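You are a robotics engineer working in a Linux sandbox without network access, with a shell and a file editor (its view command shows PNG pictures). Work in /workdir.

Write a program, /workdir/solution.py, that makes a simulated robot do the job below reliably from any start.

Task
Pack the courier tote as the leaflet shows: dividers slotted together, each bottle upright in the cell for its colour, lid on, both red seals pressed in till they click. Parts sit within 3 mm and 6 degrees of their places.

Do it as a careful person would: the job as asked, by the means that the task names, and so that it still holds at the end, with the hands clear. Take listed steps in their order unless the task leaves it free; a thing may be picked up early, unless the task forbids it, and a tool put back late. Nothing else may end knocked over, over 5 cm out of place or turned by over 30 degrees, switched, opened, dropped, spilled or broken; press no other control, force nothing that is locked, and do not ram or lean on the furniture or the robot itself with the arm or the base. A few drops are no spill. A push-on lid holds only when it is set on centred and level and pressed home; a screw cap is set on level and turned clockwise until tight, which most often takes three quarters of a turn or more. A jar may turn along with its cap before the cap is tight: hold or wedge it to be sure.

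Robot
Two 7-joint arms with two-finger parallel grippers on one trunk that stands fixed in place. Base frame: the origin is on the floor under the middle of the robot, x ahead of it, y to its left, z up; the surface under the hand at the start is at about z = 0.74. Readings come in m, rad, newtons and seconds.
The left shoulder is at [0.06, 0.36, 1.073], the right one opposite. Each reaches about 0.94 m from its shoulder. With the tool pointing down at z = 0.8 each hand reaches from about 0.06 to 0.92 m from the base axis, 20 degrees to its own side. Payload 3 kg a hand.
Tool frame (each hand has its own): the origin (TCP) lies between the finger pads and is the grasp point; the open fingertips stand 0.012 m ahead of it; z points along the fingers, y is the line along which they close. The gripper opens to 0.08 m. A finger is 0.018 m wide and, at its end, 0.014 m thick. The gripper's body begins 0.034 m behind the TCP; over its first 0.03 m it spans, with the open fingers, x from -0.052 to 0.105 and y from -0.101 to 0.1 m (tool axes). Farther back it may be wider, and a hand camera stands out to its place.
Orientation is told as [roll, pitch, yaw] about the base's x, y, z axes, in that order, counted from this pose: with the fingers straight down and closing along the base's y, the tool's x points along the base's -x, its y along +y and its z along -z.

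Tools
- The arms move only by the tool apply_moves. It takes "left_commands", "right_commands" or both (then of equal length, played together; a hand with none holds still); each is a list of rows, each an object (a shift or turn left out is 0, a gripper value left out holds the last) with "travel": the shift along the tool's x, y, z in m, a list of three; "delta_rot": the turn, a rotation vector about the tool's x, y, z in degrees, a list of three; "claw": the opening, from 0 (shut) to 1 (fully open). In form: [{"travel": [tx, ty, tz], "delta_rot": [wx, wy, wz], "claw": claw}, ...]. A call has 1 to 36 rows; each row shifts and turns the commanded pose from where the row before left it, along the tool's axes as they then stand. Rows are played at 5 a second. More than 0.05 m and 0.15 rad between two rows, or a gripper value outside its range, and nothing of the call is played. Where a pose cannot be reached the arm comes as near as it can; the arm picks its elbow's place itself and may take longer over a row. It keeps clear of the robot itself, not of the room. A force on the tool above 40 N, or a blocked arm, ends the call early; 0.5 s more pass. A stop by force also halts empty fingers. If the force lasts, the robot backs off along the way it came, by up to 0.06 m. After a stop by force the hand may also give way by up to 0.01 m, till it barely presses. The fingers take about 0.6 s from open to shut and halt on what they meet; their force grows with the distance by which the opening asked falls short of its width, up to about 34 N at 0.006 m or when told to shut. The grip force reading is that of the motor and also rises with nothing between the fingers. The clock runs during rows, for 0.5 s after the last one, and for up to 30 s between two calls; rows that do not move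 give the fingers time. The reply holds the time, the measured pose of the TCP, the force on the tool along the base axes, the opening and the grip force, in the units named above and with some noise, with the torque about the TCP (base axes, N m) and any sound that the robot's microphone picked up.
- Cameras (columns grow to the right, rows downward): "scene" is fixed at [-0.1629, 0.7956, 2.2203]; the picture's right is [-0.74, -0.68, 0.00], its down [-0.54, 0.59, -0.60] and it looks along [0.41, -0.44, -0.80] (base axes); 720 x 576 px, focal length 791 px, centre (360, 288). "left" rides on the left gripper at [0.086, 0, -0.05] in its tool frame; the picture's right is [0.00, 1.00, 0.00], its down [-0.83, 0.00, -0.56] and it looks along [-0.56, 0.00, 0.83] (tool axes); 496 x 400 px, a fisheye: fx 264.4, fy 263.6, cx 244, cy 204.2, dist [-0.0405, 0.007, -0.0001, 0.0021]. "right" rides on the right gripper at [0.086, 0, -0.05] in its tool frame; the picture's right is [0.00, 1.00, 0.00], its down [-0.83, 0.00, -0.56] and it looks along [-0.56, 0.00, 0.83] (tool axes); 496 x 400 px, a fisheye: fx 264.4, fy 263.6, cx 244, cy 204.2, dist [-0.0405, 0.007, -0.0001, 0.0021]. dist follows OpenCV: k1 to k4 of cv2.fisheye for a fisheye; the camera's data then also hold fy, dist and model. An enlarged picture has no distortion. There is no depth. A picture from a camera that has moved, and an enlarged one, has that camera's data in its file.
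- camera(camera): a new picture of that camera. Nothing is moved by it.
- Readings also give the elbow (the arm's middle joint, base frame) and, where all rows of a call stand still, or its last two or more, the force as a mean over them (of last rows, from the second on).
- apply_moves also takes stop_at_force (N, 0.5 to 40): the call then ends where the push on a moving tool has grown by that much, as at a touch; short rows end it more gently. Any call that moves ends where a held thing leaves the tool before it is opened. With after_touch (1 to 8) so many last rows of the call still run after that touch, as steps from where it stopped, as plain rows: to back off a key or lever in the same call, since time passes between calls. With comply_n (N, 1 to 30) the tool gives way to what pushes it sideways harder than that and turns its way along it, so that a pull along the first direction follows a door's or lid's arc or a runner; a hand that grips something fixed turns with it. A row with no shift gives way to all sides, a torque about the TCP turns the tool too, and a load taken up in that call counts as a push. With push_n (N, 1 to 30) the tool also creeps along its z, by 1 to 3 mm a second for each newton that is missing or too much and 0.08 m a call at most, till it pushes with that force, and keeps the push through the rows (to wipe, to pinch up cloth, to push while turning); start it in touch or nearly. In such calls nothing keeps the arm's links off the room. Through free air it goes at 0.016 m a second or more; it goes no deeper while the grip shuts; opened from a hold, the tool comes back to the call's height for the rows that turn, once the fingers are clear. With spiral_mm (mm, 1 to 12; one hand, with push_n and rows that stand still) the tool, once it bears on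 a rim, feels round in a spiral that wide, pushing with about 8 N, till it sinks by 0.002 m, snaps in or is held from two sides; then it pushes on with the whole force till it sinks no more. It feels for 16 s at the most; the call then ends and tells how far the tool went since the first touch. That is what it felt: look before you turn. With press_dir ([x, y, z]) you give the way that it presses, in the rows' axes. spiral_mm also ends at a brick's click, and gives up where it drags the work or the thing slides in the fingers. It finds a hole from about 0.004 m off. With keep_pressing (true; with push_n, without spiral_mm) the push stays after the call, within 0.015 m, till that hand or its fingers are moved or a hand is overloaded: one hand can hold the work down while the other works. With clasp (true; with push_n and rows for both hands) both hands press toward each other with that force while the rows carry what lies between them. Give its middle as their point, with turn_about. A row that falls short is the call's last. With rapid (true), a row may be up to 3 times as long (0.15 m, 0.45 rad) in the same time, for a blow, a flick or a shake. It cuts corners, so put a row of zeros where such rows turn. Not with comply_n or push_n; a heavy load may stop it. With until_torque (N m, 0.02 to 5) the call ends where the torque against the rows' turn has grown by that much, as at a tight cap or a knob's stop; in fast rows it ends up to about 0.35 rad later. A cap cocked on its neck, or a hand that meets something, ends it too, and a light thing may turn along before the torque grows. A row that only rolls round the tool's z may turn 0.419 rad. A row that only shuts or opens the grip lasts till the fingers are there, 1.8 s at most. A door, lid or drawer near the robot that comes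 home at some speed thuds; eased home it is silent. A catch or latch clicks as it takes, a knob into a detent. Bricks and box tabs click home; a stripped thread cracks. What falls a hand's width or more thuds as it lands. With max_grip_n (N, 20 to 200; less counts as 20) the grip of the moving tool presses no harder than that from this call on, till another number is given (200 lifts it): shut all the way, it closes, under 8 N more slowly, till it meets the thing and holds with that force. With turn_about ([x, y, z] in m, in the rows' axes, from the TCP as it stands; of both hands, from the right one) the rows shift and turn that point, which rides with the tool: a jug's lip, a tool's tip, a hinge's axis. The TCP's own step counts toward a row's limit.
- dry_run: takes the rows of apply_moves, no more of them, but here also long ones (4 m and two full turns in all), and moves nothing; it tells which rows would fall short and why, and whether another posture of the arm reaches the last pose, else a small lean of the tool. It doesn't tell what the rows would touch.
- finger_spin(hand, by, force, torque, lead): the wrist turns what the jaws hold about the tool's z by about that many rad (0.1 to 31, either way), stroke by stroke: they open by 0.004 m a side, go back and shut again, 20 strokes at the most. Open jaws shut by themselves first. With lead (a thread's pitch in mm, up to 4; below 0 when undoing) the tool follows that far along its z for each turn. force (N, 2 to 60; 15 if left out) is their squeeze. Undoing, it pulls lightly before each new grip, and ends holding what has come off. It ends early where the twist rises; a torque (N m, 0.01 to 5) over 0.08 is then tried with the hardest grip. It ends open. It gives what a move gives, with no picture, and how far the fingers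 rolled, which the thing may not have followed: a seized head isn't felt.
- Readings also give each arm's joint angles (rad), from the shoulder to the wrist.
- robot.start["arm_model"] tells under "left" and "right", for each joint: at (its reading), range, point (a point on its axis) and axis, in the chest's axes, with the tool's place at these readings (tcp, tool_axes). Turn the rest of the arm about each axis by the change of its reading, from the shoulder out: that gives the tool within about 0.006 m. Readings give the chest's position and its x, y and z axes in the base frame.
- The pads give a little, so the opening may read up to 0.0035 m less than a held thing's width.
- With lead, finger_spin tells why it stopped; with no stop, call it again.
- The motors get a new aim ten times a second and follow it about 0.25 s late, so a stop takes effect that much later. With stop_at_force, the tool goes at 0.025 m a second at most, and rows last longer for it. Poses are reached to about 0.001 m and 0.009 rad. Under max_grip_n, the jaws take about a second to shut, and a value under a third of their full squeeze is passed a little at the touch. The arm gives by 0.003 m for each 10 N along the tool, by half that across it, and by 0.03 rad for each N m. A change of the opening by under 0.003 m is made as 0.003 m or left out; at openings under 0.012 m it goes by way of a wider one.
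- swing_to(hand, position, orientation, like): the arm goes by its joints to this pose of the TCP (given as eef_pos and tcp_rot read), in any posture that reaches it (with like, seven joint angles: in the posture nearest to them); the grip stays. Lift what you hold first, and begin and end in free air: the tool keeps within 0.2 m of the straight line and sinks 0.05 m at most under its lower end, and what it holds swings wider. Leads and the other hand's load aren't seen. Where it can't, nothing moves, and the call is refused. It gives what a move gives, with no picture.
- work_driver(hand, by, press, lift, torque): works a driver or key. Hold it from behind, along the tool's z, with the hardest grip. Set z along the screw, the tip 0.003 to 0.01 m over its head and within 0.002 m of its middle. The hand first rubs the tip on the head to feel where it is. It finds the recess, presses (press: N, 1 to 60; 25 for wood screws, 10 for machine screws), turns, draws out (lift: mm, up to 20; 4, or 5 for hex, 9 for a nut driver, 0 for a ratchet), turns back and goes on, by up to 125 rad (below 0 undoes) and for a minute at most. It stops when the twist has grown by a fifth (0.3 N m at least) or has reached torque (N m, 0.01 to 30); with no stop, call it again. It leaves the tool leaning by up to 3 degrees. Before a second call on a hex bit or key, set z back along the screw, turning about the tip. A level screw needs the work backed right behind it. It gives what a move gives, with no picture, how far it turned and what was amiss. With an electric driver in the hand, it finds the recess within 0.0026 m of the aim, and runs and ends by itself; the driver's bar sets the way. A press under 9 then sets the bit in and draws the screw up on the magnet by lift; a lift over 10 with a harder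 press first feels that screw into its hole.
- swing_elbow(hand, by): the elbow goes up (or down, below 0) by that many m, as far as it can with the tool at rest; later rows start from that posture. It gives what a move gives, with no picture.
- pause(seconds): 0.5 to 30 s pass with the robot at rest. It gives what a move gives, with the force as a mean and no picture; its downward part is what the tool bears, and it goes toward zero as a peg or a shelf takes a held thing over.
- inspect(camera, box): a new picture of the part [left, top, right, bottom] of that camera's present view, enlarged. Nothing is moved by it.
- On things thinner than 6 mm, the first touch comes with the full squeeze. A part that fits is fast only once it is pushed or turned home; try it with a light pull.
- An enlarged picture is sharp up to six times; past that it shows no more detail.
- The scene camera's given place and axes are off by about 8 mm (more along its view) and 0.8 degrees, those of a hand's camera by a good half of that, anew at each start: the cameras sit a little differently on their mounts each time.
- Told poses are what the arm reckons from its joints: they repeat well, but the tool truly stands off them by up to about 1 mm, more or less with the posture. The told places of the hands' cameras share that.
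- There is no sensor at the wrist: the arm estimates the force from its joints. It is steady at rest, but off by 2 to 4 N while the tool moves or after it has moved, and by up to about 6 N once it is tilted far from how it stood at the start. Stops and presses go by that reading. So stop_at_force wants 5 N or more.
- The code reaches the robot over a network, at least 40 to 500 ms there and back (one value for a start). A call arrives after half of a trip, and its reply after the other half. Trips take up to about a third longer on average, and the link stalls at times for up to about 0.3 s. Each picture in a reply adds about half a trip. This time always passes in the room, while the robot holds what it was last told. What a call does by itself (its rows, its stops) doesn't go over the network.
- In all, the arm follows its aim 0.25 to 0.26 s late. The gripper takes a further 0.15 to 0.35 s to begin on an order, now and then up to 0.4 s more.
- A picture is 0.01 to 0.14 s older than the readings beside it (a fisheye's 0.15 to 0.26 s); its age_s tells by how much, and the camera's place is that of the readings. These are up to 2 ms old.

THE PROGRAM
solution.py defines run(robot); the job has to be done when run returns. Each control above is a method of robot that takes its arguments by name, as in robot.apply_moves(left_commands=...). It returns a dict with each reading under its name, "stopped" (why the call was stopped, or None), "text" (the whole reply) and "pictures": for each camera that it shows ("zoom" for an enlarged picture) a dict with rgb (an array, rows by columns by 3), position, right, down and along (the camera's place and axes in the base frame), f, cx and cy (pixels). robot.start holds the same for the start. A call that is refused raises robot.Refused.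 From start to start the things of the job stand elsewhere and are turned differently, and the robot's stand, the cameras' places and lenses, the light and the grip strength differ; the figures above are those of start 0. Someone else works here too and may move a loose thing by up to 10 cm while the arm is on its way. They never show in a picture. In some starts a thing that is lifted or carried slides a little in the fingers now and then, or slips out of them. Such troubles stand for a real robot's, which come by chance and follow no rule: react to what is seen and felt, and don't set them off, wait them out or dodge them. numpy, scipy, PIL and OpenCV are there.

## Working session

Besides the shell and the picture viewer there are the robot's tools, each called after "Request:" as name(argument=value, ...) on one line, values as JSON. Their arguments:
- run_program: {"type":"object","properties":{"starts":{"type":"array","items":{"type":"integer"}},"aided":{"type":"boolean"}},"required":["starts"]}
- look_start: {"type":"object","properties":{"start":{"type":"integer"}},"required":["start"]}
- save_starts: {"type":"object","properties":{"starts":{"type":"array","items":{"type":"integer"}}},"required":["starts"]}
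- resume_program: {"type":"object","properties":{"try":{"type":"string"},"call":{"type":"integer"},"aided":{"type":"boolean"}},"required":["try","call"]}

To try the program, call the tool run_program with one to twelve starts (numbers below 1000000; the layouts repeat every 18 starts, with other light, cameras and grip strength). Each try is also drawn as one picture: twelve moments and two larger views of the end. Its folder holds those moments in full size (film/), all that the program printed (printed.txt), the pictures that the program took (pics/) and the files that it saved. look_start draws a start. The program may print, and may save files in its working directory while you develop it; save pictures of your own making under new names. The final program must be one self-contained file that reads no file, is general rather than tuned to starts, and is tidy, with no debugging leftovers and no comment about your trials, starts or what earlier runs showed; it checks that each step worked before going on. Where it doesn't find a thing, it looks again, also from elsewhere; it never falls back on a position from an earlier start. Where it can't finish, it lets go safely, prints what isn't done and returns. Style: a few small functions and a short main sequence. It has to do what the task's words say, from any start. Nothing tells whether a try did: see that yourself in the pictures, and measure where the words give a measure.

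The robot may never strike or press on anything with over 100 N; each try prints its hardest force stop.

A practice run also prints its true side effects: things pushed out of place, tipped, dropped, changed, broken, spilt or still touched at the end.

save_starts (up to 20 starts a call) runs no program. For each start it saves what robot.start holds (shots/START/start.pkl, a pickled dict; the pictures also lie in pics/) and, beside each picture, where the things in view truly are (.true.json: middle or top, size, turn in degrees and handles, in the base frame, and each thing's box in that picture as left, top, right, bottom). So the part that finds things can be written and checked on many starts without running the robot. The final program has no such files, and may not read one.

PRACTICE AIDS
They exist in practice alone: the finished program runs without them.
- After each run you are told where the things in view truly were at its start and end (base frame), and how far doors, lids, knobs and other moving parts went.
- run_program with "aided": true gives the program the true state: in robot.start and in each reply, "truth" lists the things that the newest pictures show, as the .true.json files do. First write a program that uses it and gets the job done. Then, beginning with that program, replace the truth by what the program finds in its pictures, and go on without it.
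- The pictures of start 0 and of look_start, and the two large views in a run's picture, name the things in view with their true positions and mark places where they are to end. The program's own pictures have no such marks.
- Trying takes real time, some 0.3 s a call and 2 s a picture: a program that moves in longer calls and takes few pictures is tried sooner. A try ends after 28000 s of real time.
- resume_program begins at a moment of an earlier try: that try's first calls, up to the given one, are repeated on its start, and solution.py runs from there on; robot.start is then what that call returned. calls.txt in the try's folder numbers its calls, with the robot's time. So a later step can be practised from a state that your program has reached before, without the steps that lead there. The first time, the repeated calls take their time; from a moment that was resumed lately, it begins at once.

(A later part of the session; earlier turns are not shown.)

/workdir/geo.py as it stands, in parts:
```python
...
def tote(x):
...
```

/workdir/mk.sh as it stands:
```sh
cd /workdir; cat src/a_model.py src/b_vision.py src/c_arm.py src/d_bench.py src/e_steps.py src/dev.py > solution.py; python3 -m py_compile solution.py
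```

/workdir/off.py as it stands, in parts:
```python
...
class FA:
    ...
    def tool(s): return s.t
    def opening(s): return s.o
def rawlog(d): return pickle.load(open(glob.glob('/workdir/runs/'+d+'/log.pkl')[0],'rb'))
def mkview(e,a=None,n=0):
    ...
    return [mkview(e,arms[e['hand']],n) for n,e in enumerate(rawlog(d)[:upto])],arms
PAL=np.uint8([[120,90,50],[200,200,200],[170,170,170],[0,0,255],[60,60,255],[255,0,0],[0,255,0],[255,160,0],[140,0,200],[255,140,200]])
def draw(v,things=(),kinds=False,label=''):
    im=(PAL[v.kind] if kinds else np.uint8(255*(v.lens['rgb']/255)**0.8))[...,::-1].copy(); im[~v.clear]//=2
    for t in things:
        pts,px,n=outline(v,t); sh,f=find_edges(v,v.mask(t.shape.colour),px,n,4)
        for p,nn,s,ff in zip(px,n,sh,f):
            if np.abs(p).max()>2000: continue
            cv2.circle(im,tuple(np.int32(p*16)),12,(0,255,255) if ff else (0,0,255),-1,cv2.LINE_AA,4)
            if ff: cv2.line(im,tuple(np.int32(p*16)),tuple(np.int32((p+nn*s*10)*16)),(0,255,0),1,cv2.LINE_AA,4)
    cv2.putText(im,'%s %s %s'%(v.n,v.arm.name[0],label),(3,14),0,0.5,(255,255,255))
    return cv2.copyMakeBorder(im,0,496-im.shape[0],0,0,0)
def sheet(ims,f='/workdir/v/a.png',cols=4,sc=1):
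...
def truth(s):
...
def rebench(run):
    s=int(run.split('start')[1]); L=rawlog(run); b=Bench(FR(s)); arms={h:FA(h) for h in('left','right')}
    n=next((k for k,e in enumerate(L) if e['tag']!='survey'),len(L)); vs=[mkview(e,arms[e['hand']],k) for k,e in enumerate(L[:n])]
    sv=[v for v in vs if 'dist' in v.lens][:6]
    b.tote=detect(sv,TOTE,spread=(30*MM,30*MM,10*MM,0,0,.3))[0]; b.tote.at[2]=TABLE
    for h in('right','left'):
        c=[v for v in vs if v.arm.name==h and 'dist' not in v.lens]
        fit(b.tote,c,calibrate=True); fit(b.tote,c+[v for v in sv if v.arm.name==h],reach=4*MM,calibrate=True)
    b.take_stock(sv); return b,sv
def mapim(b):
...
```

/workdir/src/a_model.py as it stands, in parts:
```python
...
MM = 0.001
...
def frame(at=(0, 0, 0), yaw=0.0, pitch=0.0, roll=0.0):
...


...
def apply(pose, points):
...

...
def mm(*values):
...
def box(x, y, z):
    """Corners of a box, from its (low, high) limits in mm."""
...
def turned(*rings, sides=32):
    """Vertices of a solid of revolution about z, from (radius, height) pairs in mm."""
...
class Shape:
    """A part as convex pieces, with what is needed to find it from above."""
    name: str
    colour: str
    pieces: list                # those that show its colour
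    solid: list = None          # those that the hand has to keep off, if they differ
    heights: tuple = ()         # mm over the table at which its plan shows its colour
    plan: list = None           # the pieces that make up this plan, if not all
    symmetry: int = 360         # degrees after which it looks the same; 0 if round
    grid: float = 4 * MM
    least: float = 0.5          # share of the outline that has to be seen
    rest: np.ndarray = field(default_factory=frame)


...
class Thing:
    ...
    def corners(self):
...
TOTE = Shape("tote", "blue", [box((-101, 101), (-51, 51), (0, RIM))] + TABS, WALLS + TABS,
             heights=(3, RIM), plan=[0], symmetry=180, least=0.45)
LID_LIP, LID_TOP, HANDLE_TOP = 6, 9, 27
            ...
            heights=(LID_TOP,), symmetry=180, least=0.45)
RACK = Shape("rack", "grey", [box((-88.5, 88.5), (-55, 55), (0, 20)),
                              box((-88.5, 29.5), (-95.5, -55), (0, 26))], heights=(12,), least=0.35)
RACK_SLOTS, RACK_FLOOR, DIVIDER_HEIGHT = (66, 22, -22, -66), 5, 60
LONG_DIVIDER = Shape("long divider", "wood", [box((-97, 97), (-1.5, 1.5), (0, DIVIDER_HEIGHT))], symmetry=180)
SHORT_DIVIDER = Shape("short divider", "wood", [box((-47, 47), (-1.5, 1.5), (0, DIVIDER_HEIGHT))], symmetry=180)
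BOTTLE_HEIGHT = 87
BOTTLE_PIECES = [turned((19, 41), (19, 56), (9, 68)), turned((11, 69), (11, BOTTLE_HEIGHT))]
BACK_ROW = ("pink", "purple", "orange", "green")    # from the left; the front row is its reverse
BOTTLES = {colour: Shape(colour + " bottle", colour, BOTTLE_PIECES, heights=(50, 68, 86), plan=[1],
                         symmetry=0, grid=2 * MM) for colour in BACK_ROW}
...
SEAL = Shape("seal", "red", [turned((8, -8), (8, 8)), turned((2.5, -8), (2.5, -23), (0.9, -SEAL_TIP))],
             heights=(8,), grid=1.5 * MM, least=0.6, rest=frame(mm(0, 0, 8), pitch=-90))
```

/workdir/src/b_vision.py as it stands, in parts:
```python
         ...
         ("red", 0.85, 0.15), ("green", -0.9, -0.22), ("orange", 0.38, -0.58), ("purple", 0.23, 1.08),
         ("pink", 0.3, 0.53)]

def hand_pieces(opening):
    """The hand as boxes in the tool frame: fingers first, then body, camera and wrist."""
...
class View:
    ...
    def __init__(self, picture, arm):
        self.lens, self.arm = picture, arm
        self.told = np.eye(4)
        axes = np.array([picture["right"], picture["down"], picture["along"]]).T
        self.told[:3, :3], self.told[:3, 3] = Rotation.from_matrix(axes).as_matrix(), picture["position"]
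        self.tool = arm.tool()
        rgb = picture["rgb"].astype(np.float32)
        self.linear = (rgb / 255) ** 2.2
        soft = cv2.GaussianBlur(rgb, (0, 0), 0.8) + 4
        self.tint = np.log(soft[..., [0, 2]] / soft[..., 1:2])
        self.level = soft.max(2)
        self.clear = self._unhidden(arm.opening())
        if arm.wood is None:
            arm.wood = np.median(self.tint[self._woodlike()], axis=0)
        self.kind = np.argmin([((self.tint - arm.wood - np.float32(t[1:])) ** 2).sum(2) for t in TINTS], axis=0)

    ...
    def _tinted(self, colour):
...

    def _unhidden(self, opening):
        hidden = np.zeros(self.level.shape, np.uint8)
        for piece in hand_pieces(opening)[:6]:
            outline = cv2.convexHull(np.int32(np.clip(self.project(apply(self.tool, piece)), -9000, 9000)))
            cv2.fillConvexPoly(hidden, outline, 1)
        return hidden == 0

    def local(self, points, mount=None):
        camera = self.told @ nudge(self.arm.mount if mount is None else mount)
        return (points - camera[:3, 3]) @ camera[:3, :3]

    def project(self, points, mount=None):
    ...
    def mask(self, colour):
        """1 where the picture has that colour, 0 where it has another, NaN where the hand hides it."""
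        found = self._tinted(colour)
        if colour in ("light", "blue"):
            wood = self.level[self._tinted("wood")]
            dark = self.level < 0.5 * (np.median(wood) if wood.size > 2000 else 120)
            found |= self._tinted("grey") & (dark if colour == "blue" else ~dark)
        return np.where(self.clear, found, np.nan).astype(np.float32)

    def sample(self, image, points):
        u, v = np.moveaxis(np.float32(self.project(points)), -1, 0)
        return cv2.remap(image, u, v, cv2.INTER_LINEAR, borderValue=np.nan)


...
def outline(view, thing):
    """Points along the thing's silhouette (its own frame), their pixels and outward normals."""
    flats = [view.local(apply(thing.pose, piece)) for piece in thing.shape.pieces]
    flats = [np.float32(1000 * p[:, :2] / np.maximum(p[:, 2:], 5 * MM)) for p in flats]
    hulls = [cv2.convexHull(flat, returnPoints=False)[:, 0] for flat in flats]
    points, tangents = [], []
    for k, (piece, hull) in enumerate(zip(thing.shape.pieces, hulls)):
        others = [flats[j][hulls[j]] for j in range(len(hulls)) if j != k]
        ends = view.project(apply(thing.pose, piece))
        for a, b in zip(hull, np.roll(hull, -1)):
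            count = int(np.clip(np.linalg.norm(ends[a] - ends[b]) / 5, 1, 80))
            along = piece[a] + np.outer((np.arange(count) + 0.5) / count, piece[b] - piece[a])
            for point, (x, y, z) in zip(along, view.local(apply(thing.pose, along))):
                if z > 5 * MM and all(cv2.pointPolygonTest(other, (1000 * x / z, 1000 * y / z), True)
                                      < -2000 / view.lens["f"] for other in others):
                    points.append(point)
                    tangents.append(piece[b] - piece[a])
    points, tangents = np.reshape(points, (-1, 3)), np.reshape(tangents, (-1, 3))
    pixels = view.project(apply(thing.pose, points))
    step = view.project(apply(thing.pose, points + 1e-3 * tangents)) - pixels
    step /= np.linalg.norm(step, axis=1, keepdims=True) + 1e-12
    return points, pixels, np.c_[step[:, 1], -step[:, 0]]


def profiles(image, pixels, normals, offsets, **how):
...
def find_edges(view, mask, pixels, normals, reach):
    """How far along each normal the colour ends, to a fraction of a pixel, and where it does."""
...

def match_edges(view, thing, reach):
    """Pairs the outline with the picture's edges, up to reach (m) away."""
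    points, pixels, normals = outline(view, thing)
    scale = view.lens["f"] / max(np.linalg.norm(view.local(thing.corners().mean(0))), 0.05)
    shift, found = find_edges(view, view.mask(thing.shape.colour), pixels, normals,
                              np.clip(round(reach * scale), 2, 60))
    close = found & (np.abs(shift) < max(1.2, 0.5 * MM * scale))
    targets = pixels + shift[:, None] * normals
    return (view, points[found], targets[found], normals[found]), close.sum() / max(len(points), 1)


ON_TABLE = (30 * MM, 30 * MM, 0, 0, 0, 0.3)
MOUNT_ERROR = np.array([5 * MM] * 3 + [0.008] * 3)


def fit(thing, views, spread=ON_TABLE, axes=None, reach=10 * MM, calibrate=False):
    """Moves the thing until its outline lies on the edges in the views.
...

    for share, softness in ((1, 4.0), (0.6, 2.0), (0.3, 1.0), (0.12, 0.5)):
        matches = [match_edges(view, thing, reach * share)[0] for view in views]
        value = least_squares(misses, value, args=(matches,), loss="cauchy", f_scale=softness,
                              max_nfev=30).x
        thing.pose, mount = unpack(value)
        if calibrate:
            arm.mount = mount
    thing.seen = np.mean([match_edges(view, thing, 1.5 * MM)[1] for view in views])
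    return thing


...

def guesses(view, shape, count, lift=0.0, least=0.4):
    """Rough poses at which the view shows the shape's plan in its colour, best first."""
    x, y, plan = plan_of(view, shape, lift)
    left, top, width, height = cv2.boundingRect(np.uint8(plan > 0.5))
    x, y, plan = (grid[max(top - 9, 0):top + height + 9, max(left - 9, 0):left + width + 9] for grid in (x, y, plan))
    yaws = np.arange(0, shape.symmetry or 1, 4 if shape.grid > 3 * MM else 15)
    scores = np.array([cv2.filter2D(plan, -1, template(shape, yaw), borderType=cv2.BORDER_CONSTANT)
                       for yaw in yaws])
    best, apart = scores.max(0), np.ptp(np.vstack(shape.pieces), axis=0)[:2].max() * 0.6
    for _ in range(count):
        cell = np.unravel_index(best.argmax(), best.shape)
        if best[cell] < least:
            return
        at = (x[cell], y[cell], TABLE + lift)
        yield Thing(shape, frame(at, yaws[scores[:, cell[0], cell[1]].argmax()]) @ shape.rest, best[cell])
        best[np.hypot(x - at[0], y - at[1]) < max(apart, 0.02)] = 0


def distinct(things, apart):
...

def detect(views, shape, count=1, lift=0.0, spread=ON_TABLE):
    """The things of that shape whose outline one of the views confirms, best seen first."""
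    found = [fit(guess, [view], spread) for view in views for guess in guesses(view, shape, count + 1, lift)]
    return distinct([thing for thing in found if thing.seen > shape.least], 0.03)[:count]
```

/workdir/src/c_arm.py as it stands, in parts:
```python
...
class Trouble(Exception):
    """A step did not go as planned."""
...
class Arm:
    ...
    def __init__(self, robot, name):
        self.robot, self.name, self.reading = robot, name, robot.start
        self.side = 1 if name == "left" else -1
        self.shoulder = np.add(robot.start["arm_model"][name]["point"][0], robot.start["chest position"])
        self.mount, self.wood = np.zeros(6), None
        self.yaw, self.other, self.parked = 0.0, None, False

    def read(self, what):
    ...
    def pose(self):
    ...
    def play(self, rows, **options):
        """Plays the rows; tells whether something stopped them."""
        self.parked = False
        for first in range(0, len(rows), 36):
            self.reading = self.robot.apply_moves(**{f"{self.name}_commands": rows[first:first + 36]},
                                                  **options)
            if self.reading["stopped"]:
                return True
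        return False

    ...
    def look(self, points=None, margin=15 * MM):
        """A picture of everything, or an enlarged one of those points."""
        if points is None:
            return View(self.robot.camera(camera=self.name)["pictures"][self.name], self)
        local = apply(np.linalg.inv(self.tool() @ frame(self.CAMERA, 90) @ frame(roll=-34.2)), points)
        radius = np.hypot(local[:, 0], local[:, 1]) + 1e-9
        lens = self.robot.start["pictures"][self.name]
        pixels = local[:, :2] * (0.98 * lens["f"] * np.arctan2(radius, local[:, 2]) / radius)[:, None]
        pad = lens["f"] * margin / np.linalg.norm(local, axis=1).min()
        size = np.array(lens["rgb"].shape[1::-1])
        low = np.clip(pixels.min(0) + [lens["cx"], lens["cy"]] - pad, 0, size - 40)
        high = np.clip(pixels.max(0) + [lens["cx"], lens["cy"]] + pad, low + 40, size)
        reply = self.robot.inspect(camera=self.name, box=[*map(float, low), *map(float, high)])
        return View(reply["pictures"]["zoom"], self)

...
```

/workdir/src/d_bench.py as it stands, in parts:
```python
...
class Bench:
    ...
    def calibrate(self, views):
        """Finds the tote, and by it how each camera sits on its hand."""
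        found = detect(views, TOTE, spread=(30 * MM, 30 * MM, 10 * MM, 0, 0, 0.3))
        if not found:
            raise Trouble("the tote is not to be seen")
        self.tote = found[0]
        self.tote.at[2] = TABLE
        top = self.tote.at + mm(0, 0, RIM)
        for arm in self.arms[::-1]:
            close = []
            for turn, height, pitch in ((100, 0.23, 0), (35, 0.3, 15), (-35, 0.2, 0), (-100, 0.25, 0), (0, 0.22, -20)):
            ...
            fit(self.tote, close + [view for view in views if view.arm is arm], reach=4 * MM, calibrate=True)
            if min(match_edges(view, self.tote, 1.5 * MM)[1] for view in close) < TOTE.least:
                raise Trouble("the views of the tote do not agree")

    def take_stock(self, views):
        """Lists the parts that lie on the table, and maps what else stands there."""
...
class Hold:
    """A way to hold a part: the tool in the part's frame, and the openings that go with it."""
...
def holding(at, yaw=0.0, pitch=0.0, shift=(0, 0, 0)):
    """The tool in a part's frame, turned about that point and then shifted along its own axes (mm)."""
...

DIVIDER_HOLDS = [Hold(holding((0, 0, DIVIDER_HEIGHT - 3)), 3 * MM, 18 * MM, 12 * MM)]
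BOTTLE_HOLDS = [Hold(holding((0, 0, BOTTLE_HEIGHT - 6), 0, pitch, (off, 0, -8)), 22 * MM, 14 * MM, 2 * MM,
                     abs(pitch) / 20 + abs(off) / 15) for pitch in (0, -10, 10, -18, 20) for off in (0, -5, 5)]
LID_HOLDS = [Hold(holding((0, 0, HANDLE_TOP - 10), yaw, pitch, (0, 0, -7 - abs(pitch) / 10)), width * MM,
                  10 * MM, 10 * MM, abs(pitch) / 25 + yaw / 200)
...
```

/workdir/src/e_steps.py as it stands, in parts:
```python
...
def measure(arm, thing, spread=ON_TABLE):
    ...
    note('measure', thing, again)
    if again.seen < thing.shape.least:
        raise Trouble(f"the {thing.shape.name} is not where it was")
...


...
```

View /workdir/v/a.png

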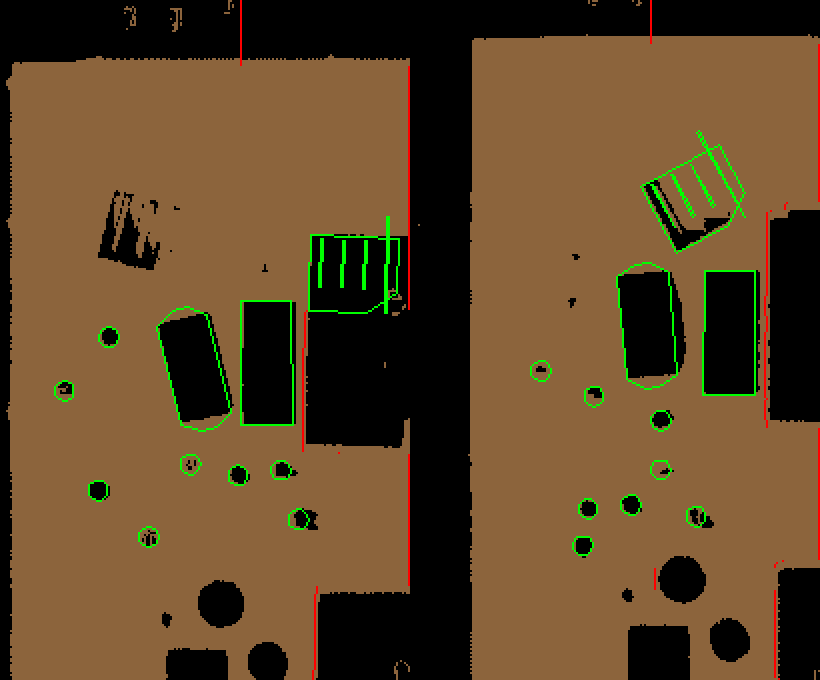

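```bash
cd /workdir; python3 - <<'E'
s=open('src/a_model.py').read()
s=s.replace('''    heights: tuple = ()  ''','''    screens: list = ()          # pieces of another colour that may hide some of it
    heights: tuple = ()  ''')
a=s.index('RACK = Shape'); b=s.index('LONG_DIVIDER =')
s=s[:a]+'''RACK_SLOTS, RACK_FLOOR, DIVIDER_HEIGHT = (66, 22, -22, -66), 5, 60
RACK = Shape("rack", "dark", [box((-88.5, 88.5), (-55, 55), (0, 20)), box((-88.5, 29.5), (-95.5, -55), (0, 26))],
             screens=[box((slot - 3, slot + 3), (-half, half), (RACK_FLOOR, RACK_FLOOR + DIVIDER_HEIGHT))
                      for slot, half in zip(RACK_SLOTS, (98, 48, 48, 48))], heights=(12,))
'''+s[b:]
s=s.replace("[turned((19, 41), (19, 56), (9, 68)), turned((11, 69), (11, BOTTLE_HEIGHT))]","[turned((19, 40), (19, 56), (9, 68)), turned((11, 69), (11, 86), (10, BOTTLE_HEIGHT))]")
s=s.replace(", least=0.45)",")").replace("least=0.6, ","")
s=s.replace('''    least: float = 0.5          # share of the outline that has to be seen
''','')
open('src/a_model.py','w').write(s)

s=open('src/b_vision.py').read()
s=s.replace('''        self.clear = self._unhidden(arm.opening())
''','''        self.hidden = np.zeros(self.level.shape, np.uint8)
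        self.hide(self.tool, hand_pieces(arm.opening())[:6])
''')
a=s.index('    def _unhidden'); b=s.index('    def local(')
s=s[:a]+'''    def hide(self, pose, pieces):
        """Marks what lies behind those pieces as not to be seen."""
        for piece in pieces:
            hull = cv2.convexHull(np.int32(np.clip(self.project(apply(pose, piece)), -9000, 9000)))
            cv2.fillConvexPoly(self.hidden, hull, 1)
        self.masks = {}

'''+s[b:]
a=s.index('        found = self._tinted(colour)'); b=s.index('    def sample(')
s=s[:a]+'''        if colour not in self.masks:
            wood = self.level[self._tinted("wood")]
            level = self.level / (np.median(wood) if wood.size > 2000 else 120)
            shade = {"light": level > 0.5, "dark": level < 1.0, "blue": level < 0.5}.get(colour, False)
            found = self._tinted(colour) | self._tinted("grey") & shade
            self.masks[colour] = np.where(self.hidden, np.nan, found).astype(np.float32)
        return self.masks[colour]

'''+s[b:]
s=s.replace("for piece in thing.shape.pieces]\n    flats = [np.float32","for piece in [*thing.shape.pieces, *thing.shape.screens]]\n    flats = [np.float32")
a=s.index('def match_edges'); b=s.index('ON_TABLE =')
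s=s[:a]+'''def match_edges(view, thing, reach):
    """Pairs the outline with the picture's edges, up to reach (m) away; tells what share of it fits."""
    points, pixels, normals = outline(view, thing)
    mask = view.mask(thing.shape.colour)
    scale = view.lens["f"] / max(np.linalg.norm(view.local(thing.corners().mean(0))), 0.05)
    shift, found = find_edges(view, mask, pixels, normals, np.clip(round(reach * scale), 2, 60))
    close = found & (np.abs(shift) < max(1.3, 0.7 * MM * scale))
    shown = np.isfinite(profiles(mask, pixels, normals, np.array([[-3, 3]]), cval=np.nan)).all(1)
    targets = pixels + shift[:, None] * normals
    return ((view, points[found], targets[found], normals[found]),
            close.sum() / max(shown.sum(), 0.6 * len(points), 1))


SURE = 0.5                      # share of its outline from which a thing counts as seen
'''+s[b:]
s=s.replace('''    thing.seen = np.mean([match_edges(view, thing, 1.5 * MM)[1] for view in views])''','''    thing.seen = np.mean(sorted(match_edges(view, thing, 1.5 * MM)[1] for view in views)[-2:])''')
s=s.replace("least=0.4):","least=0.3):")
a=s.index('def detect(')
s=s[:a]+'''def detect(views, shape, count=1, lift=0.0, spread=ON_TABLE):
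    """The things of that shape whose outline the views confirm, best seen first."""
    found = [fit(guess, [view], spread) for view in views for guess in guesses(view, shape, count + 1, lift)]
    found = [fit(thing, views, spread, reach=4 * MM) for thing in distinct(found, 0.015)[:count + 3]]
    return distinct([thing for thing in found if thing.seen > SURE], 0.03)[:count]
'''
open('src/b_vision.py','w').write(s)

s=open('src/c_arm.py').read()
s=s.replace('''        if points is None:
            return View''','''        if not self.still:
            self.reading, self.still = self.robot.pause(seconds=0.6), True
        if points is None:
            return View''')
s=s.replace('''        self.parked = False
        for first''','''        self.parked = self.still = False
        for first''').replace("self.yaw, self.other, self.parked = 0.0, None, False","self.yaw, self.other, self.parked, self.still = 0.0, None, False, True")
open('src/c_arm.py','w').write(s)

s=open('src/d_bench.py').read()
s=s.replace('''        found = detect(views, TOTE, spread=(30 * MM, 30 * MM, 10 * MM, 0, 0, 0.3))
        if not found:
            raise Trouble("the tote is not to be seen")
        self.tote = found[0]
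''','''        found = [tote for view in views for tote in detect([view], TOTE, spread=(0.03, 0.03, 0.01, 0, 0, 0.3))]
        if not found:
            raise Trouble("the tote is not to be seen")
        self.tote = max(found, key=lambda tote: tote.seen)
''').replace("TOTE.least","SURE")
a=s.index('LID_HOLDS =')
s=s[:a]+'''LID_HOLDS = [Hold(pinching(LID_TOP + 2, yaw, pitch), width * MM, 10 * MM, 10 * MM, abs(pitch) / 25 + yaw / 200)
             for yaw, width in ((0, 14), (90, 70)) for pitch in (0, -12, 12, 24, 30, 36)]
SEAL_HOLDS = [Hold(np.linalg.inv(SEAL.rest) @ pinching(1.5, 180, pitch), 16 * MM, 12 * MM, 10 * MM,
                   abs(pitch - 42) / 15) for pitch in (36, 42)]

'''
s=s.replace('''DIVIDER_HOLDS =''','''def pinching(height, yaw, pitch):
    """The tool with its pads over a part's middle and their lowest corner that high (mm)."""
    half = 9 * (np.cos(np.radians(pitch)) + abs(np.sin(np.radians(pitch))))
    return holding((0, 0, height + half), yaw, pitch, (0, 0, -3))


DIVIDER_HOLDS =''')
open('src/d_bench.py','w').write(s)
s=open('src/e_steps.py').read()
s=s.replace("thing.shape.least","SURE")
open('src/e_steps.py','w').write(s)
s=open('off.py').read()
s=s.replace("im[~v.clear]//=2","im[v.hidden>0]//=2").replace("b.tote=detect(sv,TOTE,spread=(30*MM,30*MM,10*MM,0,0,.3))[0]","b.tote=max([t for v in sv for t in detect([v],TOTE,spread=(30*MM,30*MM,10*MM,0,0,.3))],key=lambda t:t.seen)")
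s=s.replace("        fit(b.tote,c,calibrate=True); fit(","        if c: fit(b.tote,c,calibrate=True)\n        fit(")
s=s.replace("    b.take_stock(sv); return","    b.take_stock(sv); b.cal=arms; return")
open('off.py','w').write(s)
E
cat > t13.py <<'E'
from off import *
for run in sys.argv[1:]:
    s=int(run.split('start')[1]); t0=time.time(); b,sv=rebench(run); T=truth(s); o='%s %.0fs n=%d'%(run,time.time()-t0,len(b.loose)); bs=[]
    for t in b.loose:
        if 'divider' in t.shape.name: continue
        nm={'rack':'long divider','lid':'tote lid'}.get(t.shape.name,t.shape.name)
        at=apply(t.pose,mm(66,0,0)) if t.shape is RACK else t.at
        e=1000*min([np.linalg.norm(at[:2]-k['centre'][:2]) for k in T if k['name']==nm] or [9])
        if 'bottle' in nm: bs.append((e,t.seen))
        else: o+=' | %s %.1f/%.2f'%(t.shape.name,e,t.seen)
    print(o,'| bottles err',np.round(sorted(np.array(bs)[:,0])[-2:],1),'seen',np.array(bs)[:,1].min().round(2),flush=True)
E
(python3 t13.py 009_start{0,1,2,3,5} > a.txt &  python3 t13.py 009_start{8,9} 008_start{4,7} 006_start{13,16} > b.txt; wait); cat a.txt b.txt
```

```text
009_start0 10s n=14 | rack 1.4/0.98 | lid 1.4/1.01 | bottles err [1.5 1.7] seen 0.93
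009_start1 10s n=14 | rack 1.4/0.76 | lid 2.1/0.96 | bottles err [2.2 2.4] seen 0.86
009_start2 11s n=14 | rack 1.6/0.99 | lid 1.5/1.00 | bottles err [1.2 1.3] seen 0.88
009_start3 9s n=14 | rack 0.9/1.00 | lid 1.0/1.00 | bottles err [1.3 1.7] seen 0.93
009_start5 9s n=14 | rack 1.2/1.00 | lid 0.8/0.99 | bottles err [1.  1.2] seen 0.92
009_start8 10s n=14 | rack 1.4/0.95 | lid 1.0/1.00 | bottles err [1.2 1.8] seen 0.92
009_start9 10s n=14 | rack 0.4/0.97 | lid 1.1/0.97 | bottles err [1.2 1.2] seen 0.91
008_start4 10s n=14 | rack 0.7/1.00 | lid 0.4/1.00 | bottles err [0.9 1.2] seen 0.94
008_start7 9s n=14 | rack 0.7/0.97 | lid 0.6/0.87 | bottles err [2.3 2.9] seen 0.86
006_start13 8s n=14 | rack 2.7/0.92 | lid 2.8/0.85 | bottles err [5.3 5.5] seen 0.87
006_start16 8s n=14 | rack 3.1/0.98 | lid 2.6/1.00 | bottles err [4.3 4.9] seen 0.85
```

```bash
cd /workdir; sed -i 's/("pink", 0.3, 0.53)\]/("purple", 0.1, 0.76), ("pink", 0.3, 0.53)]/' src/b_vision.py; sed -i 's/\[140,0,200\],/[140,0,200],[160,40,200],/' off.py; cat > t14.py <<'E'
from off import *
import re,ast
ims=[];E=[]
for run in ('009_start2','009_start8','009_start0','009_start5'):
    L=rawlog(run)
    for l in open('runs/%s/trace.txt'%run):
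        m=re.search(r'brought #(\d+).*TRUE (\w+) bottle (\[.*?\]) yaw \S+ tilt (\d+)',l)
        if m:
            v=mkview(L[int(m[1])-1],n=int(m[1])-1); c=np.array(ast.literal_eval(m[3]))*MM-mm(0,0,43.5)
            t=Thing(BOTTLES[m[2]],frame(c)@frame(v.tool[:3,0]*0.003+mm(0,0,3)))
            fit(t,[v],(6*MM,1*MM,8*MM,0.01,0.15,0),v.tool,reach=8*MM)
            e=(apply(t.pose,mm(0,0,43.5))-c-mm(0,0,43.5))@v.tool[:3,:3]*1000; tilt=np.degrees(t.pose[:3,2]@v.tool[:3,0]-v.tool[2,0])
            E.append(np.r_[e,tilt,t.seen]); 
            if len(ims)<8 and len(E)%2: ims.append(draw(v,[t]))
    print(run,'\n',np.round(np.array(E[-8:]).T,1))
sheet(ims,sc=0.8)
E
python3 t14.py
```

```text
009_start2 
 [[ 1.2  2.2  0.6  0.7  1.1 -1.   1.9  1.2]
 [-0.6  1.4  1.4  0.5  1.1  0.7  0.2  1.2]
 [-2.2 -1.7 -0.5 -1.2 -0.5 -1.2 -1.9 -0.2]
 [ 3.2 -0.6 -1.5  1.4 -0.3 20.   0.5 -1.3]
 [ 1.   0.8  0.8  1.1  1.   0.7  0.8  1. ]]
009_start8 
 [[  0.6   0.5  -5.1   1.3   1.3  -6.8   1.2   0.9]
 [  1.2   0.3   0.7   1.    0.3  -0.6   0.1  -0.5]
 [  0.   -1.5   4.5  -1.6  -0.3  20.4  -0.3  -2.3]
 [  0.2   3.8  20.4   3.7  -0.9 -26.2  -1.2   3.9]
 [  1.    0.9   0.4   1.    0.9   0.4   0.9   0.9]]
009_start0 
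 [[ 0.9 -0.1 -0.5 -1.2  1.6  1.2  0.  -0.7]
 [-0.5  1.   0.7 -0.5  0.8  0.9  0.2 -0.2]
 [-2.3 -1.2 -1.3 -0.9 -1.2 -0.3  0.4 -1.1]
 [ 3.9  0.6  3.5 14.7  1.1 -1.3 -3.2 -0.1]
 [ 0.9  1.   1.   0.7  0.9  1.   0.6  1. ]]
009_start5 
 [[-0.7  0.2 -0.  -0.5 -0.1 -1.6  0.6  0.5]
 [ 0.5 -0.8  0.6  0.6  0.3 -0.5 -0.8 -0.6]
 [-1.5 -1.9 -1.1 -0.6 -1.4  1.2 -0.6 -1. ]
 [ 0.5 -1.   0.3 -0.9  0.9 -1.  -1.9  2. ]
 [ 1.   0.7  0.8  0.9  1.1  0.5  0.7  0.9]]
```

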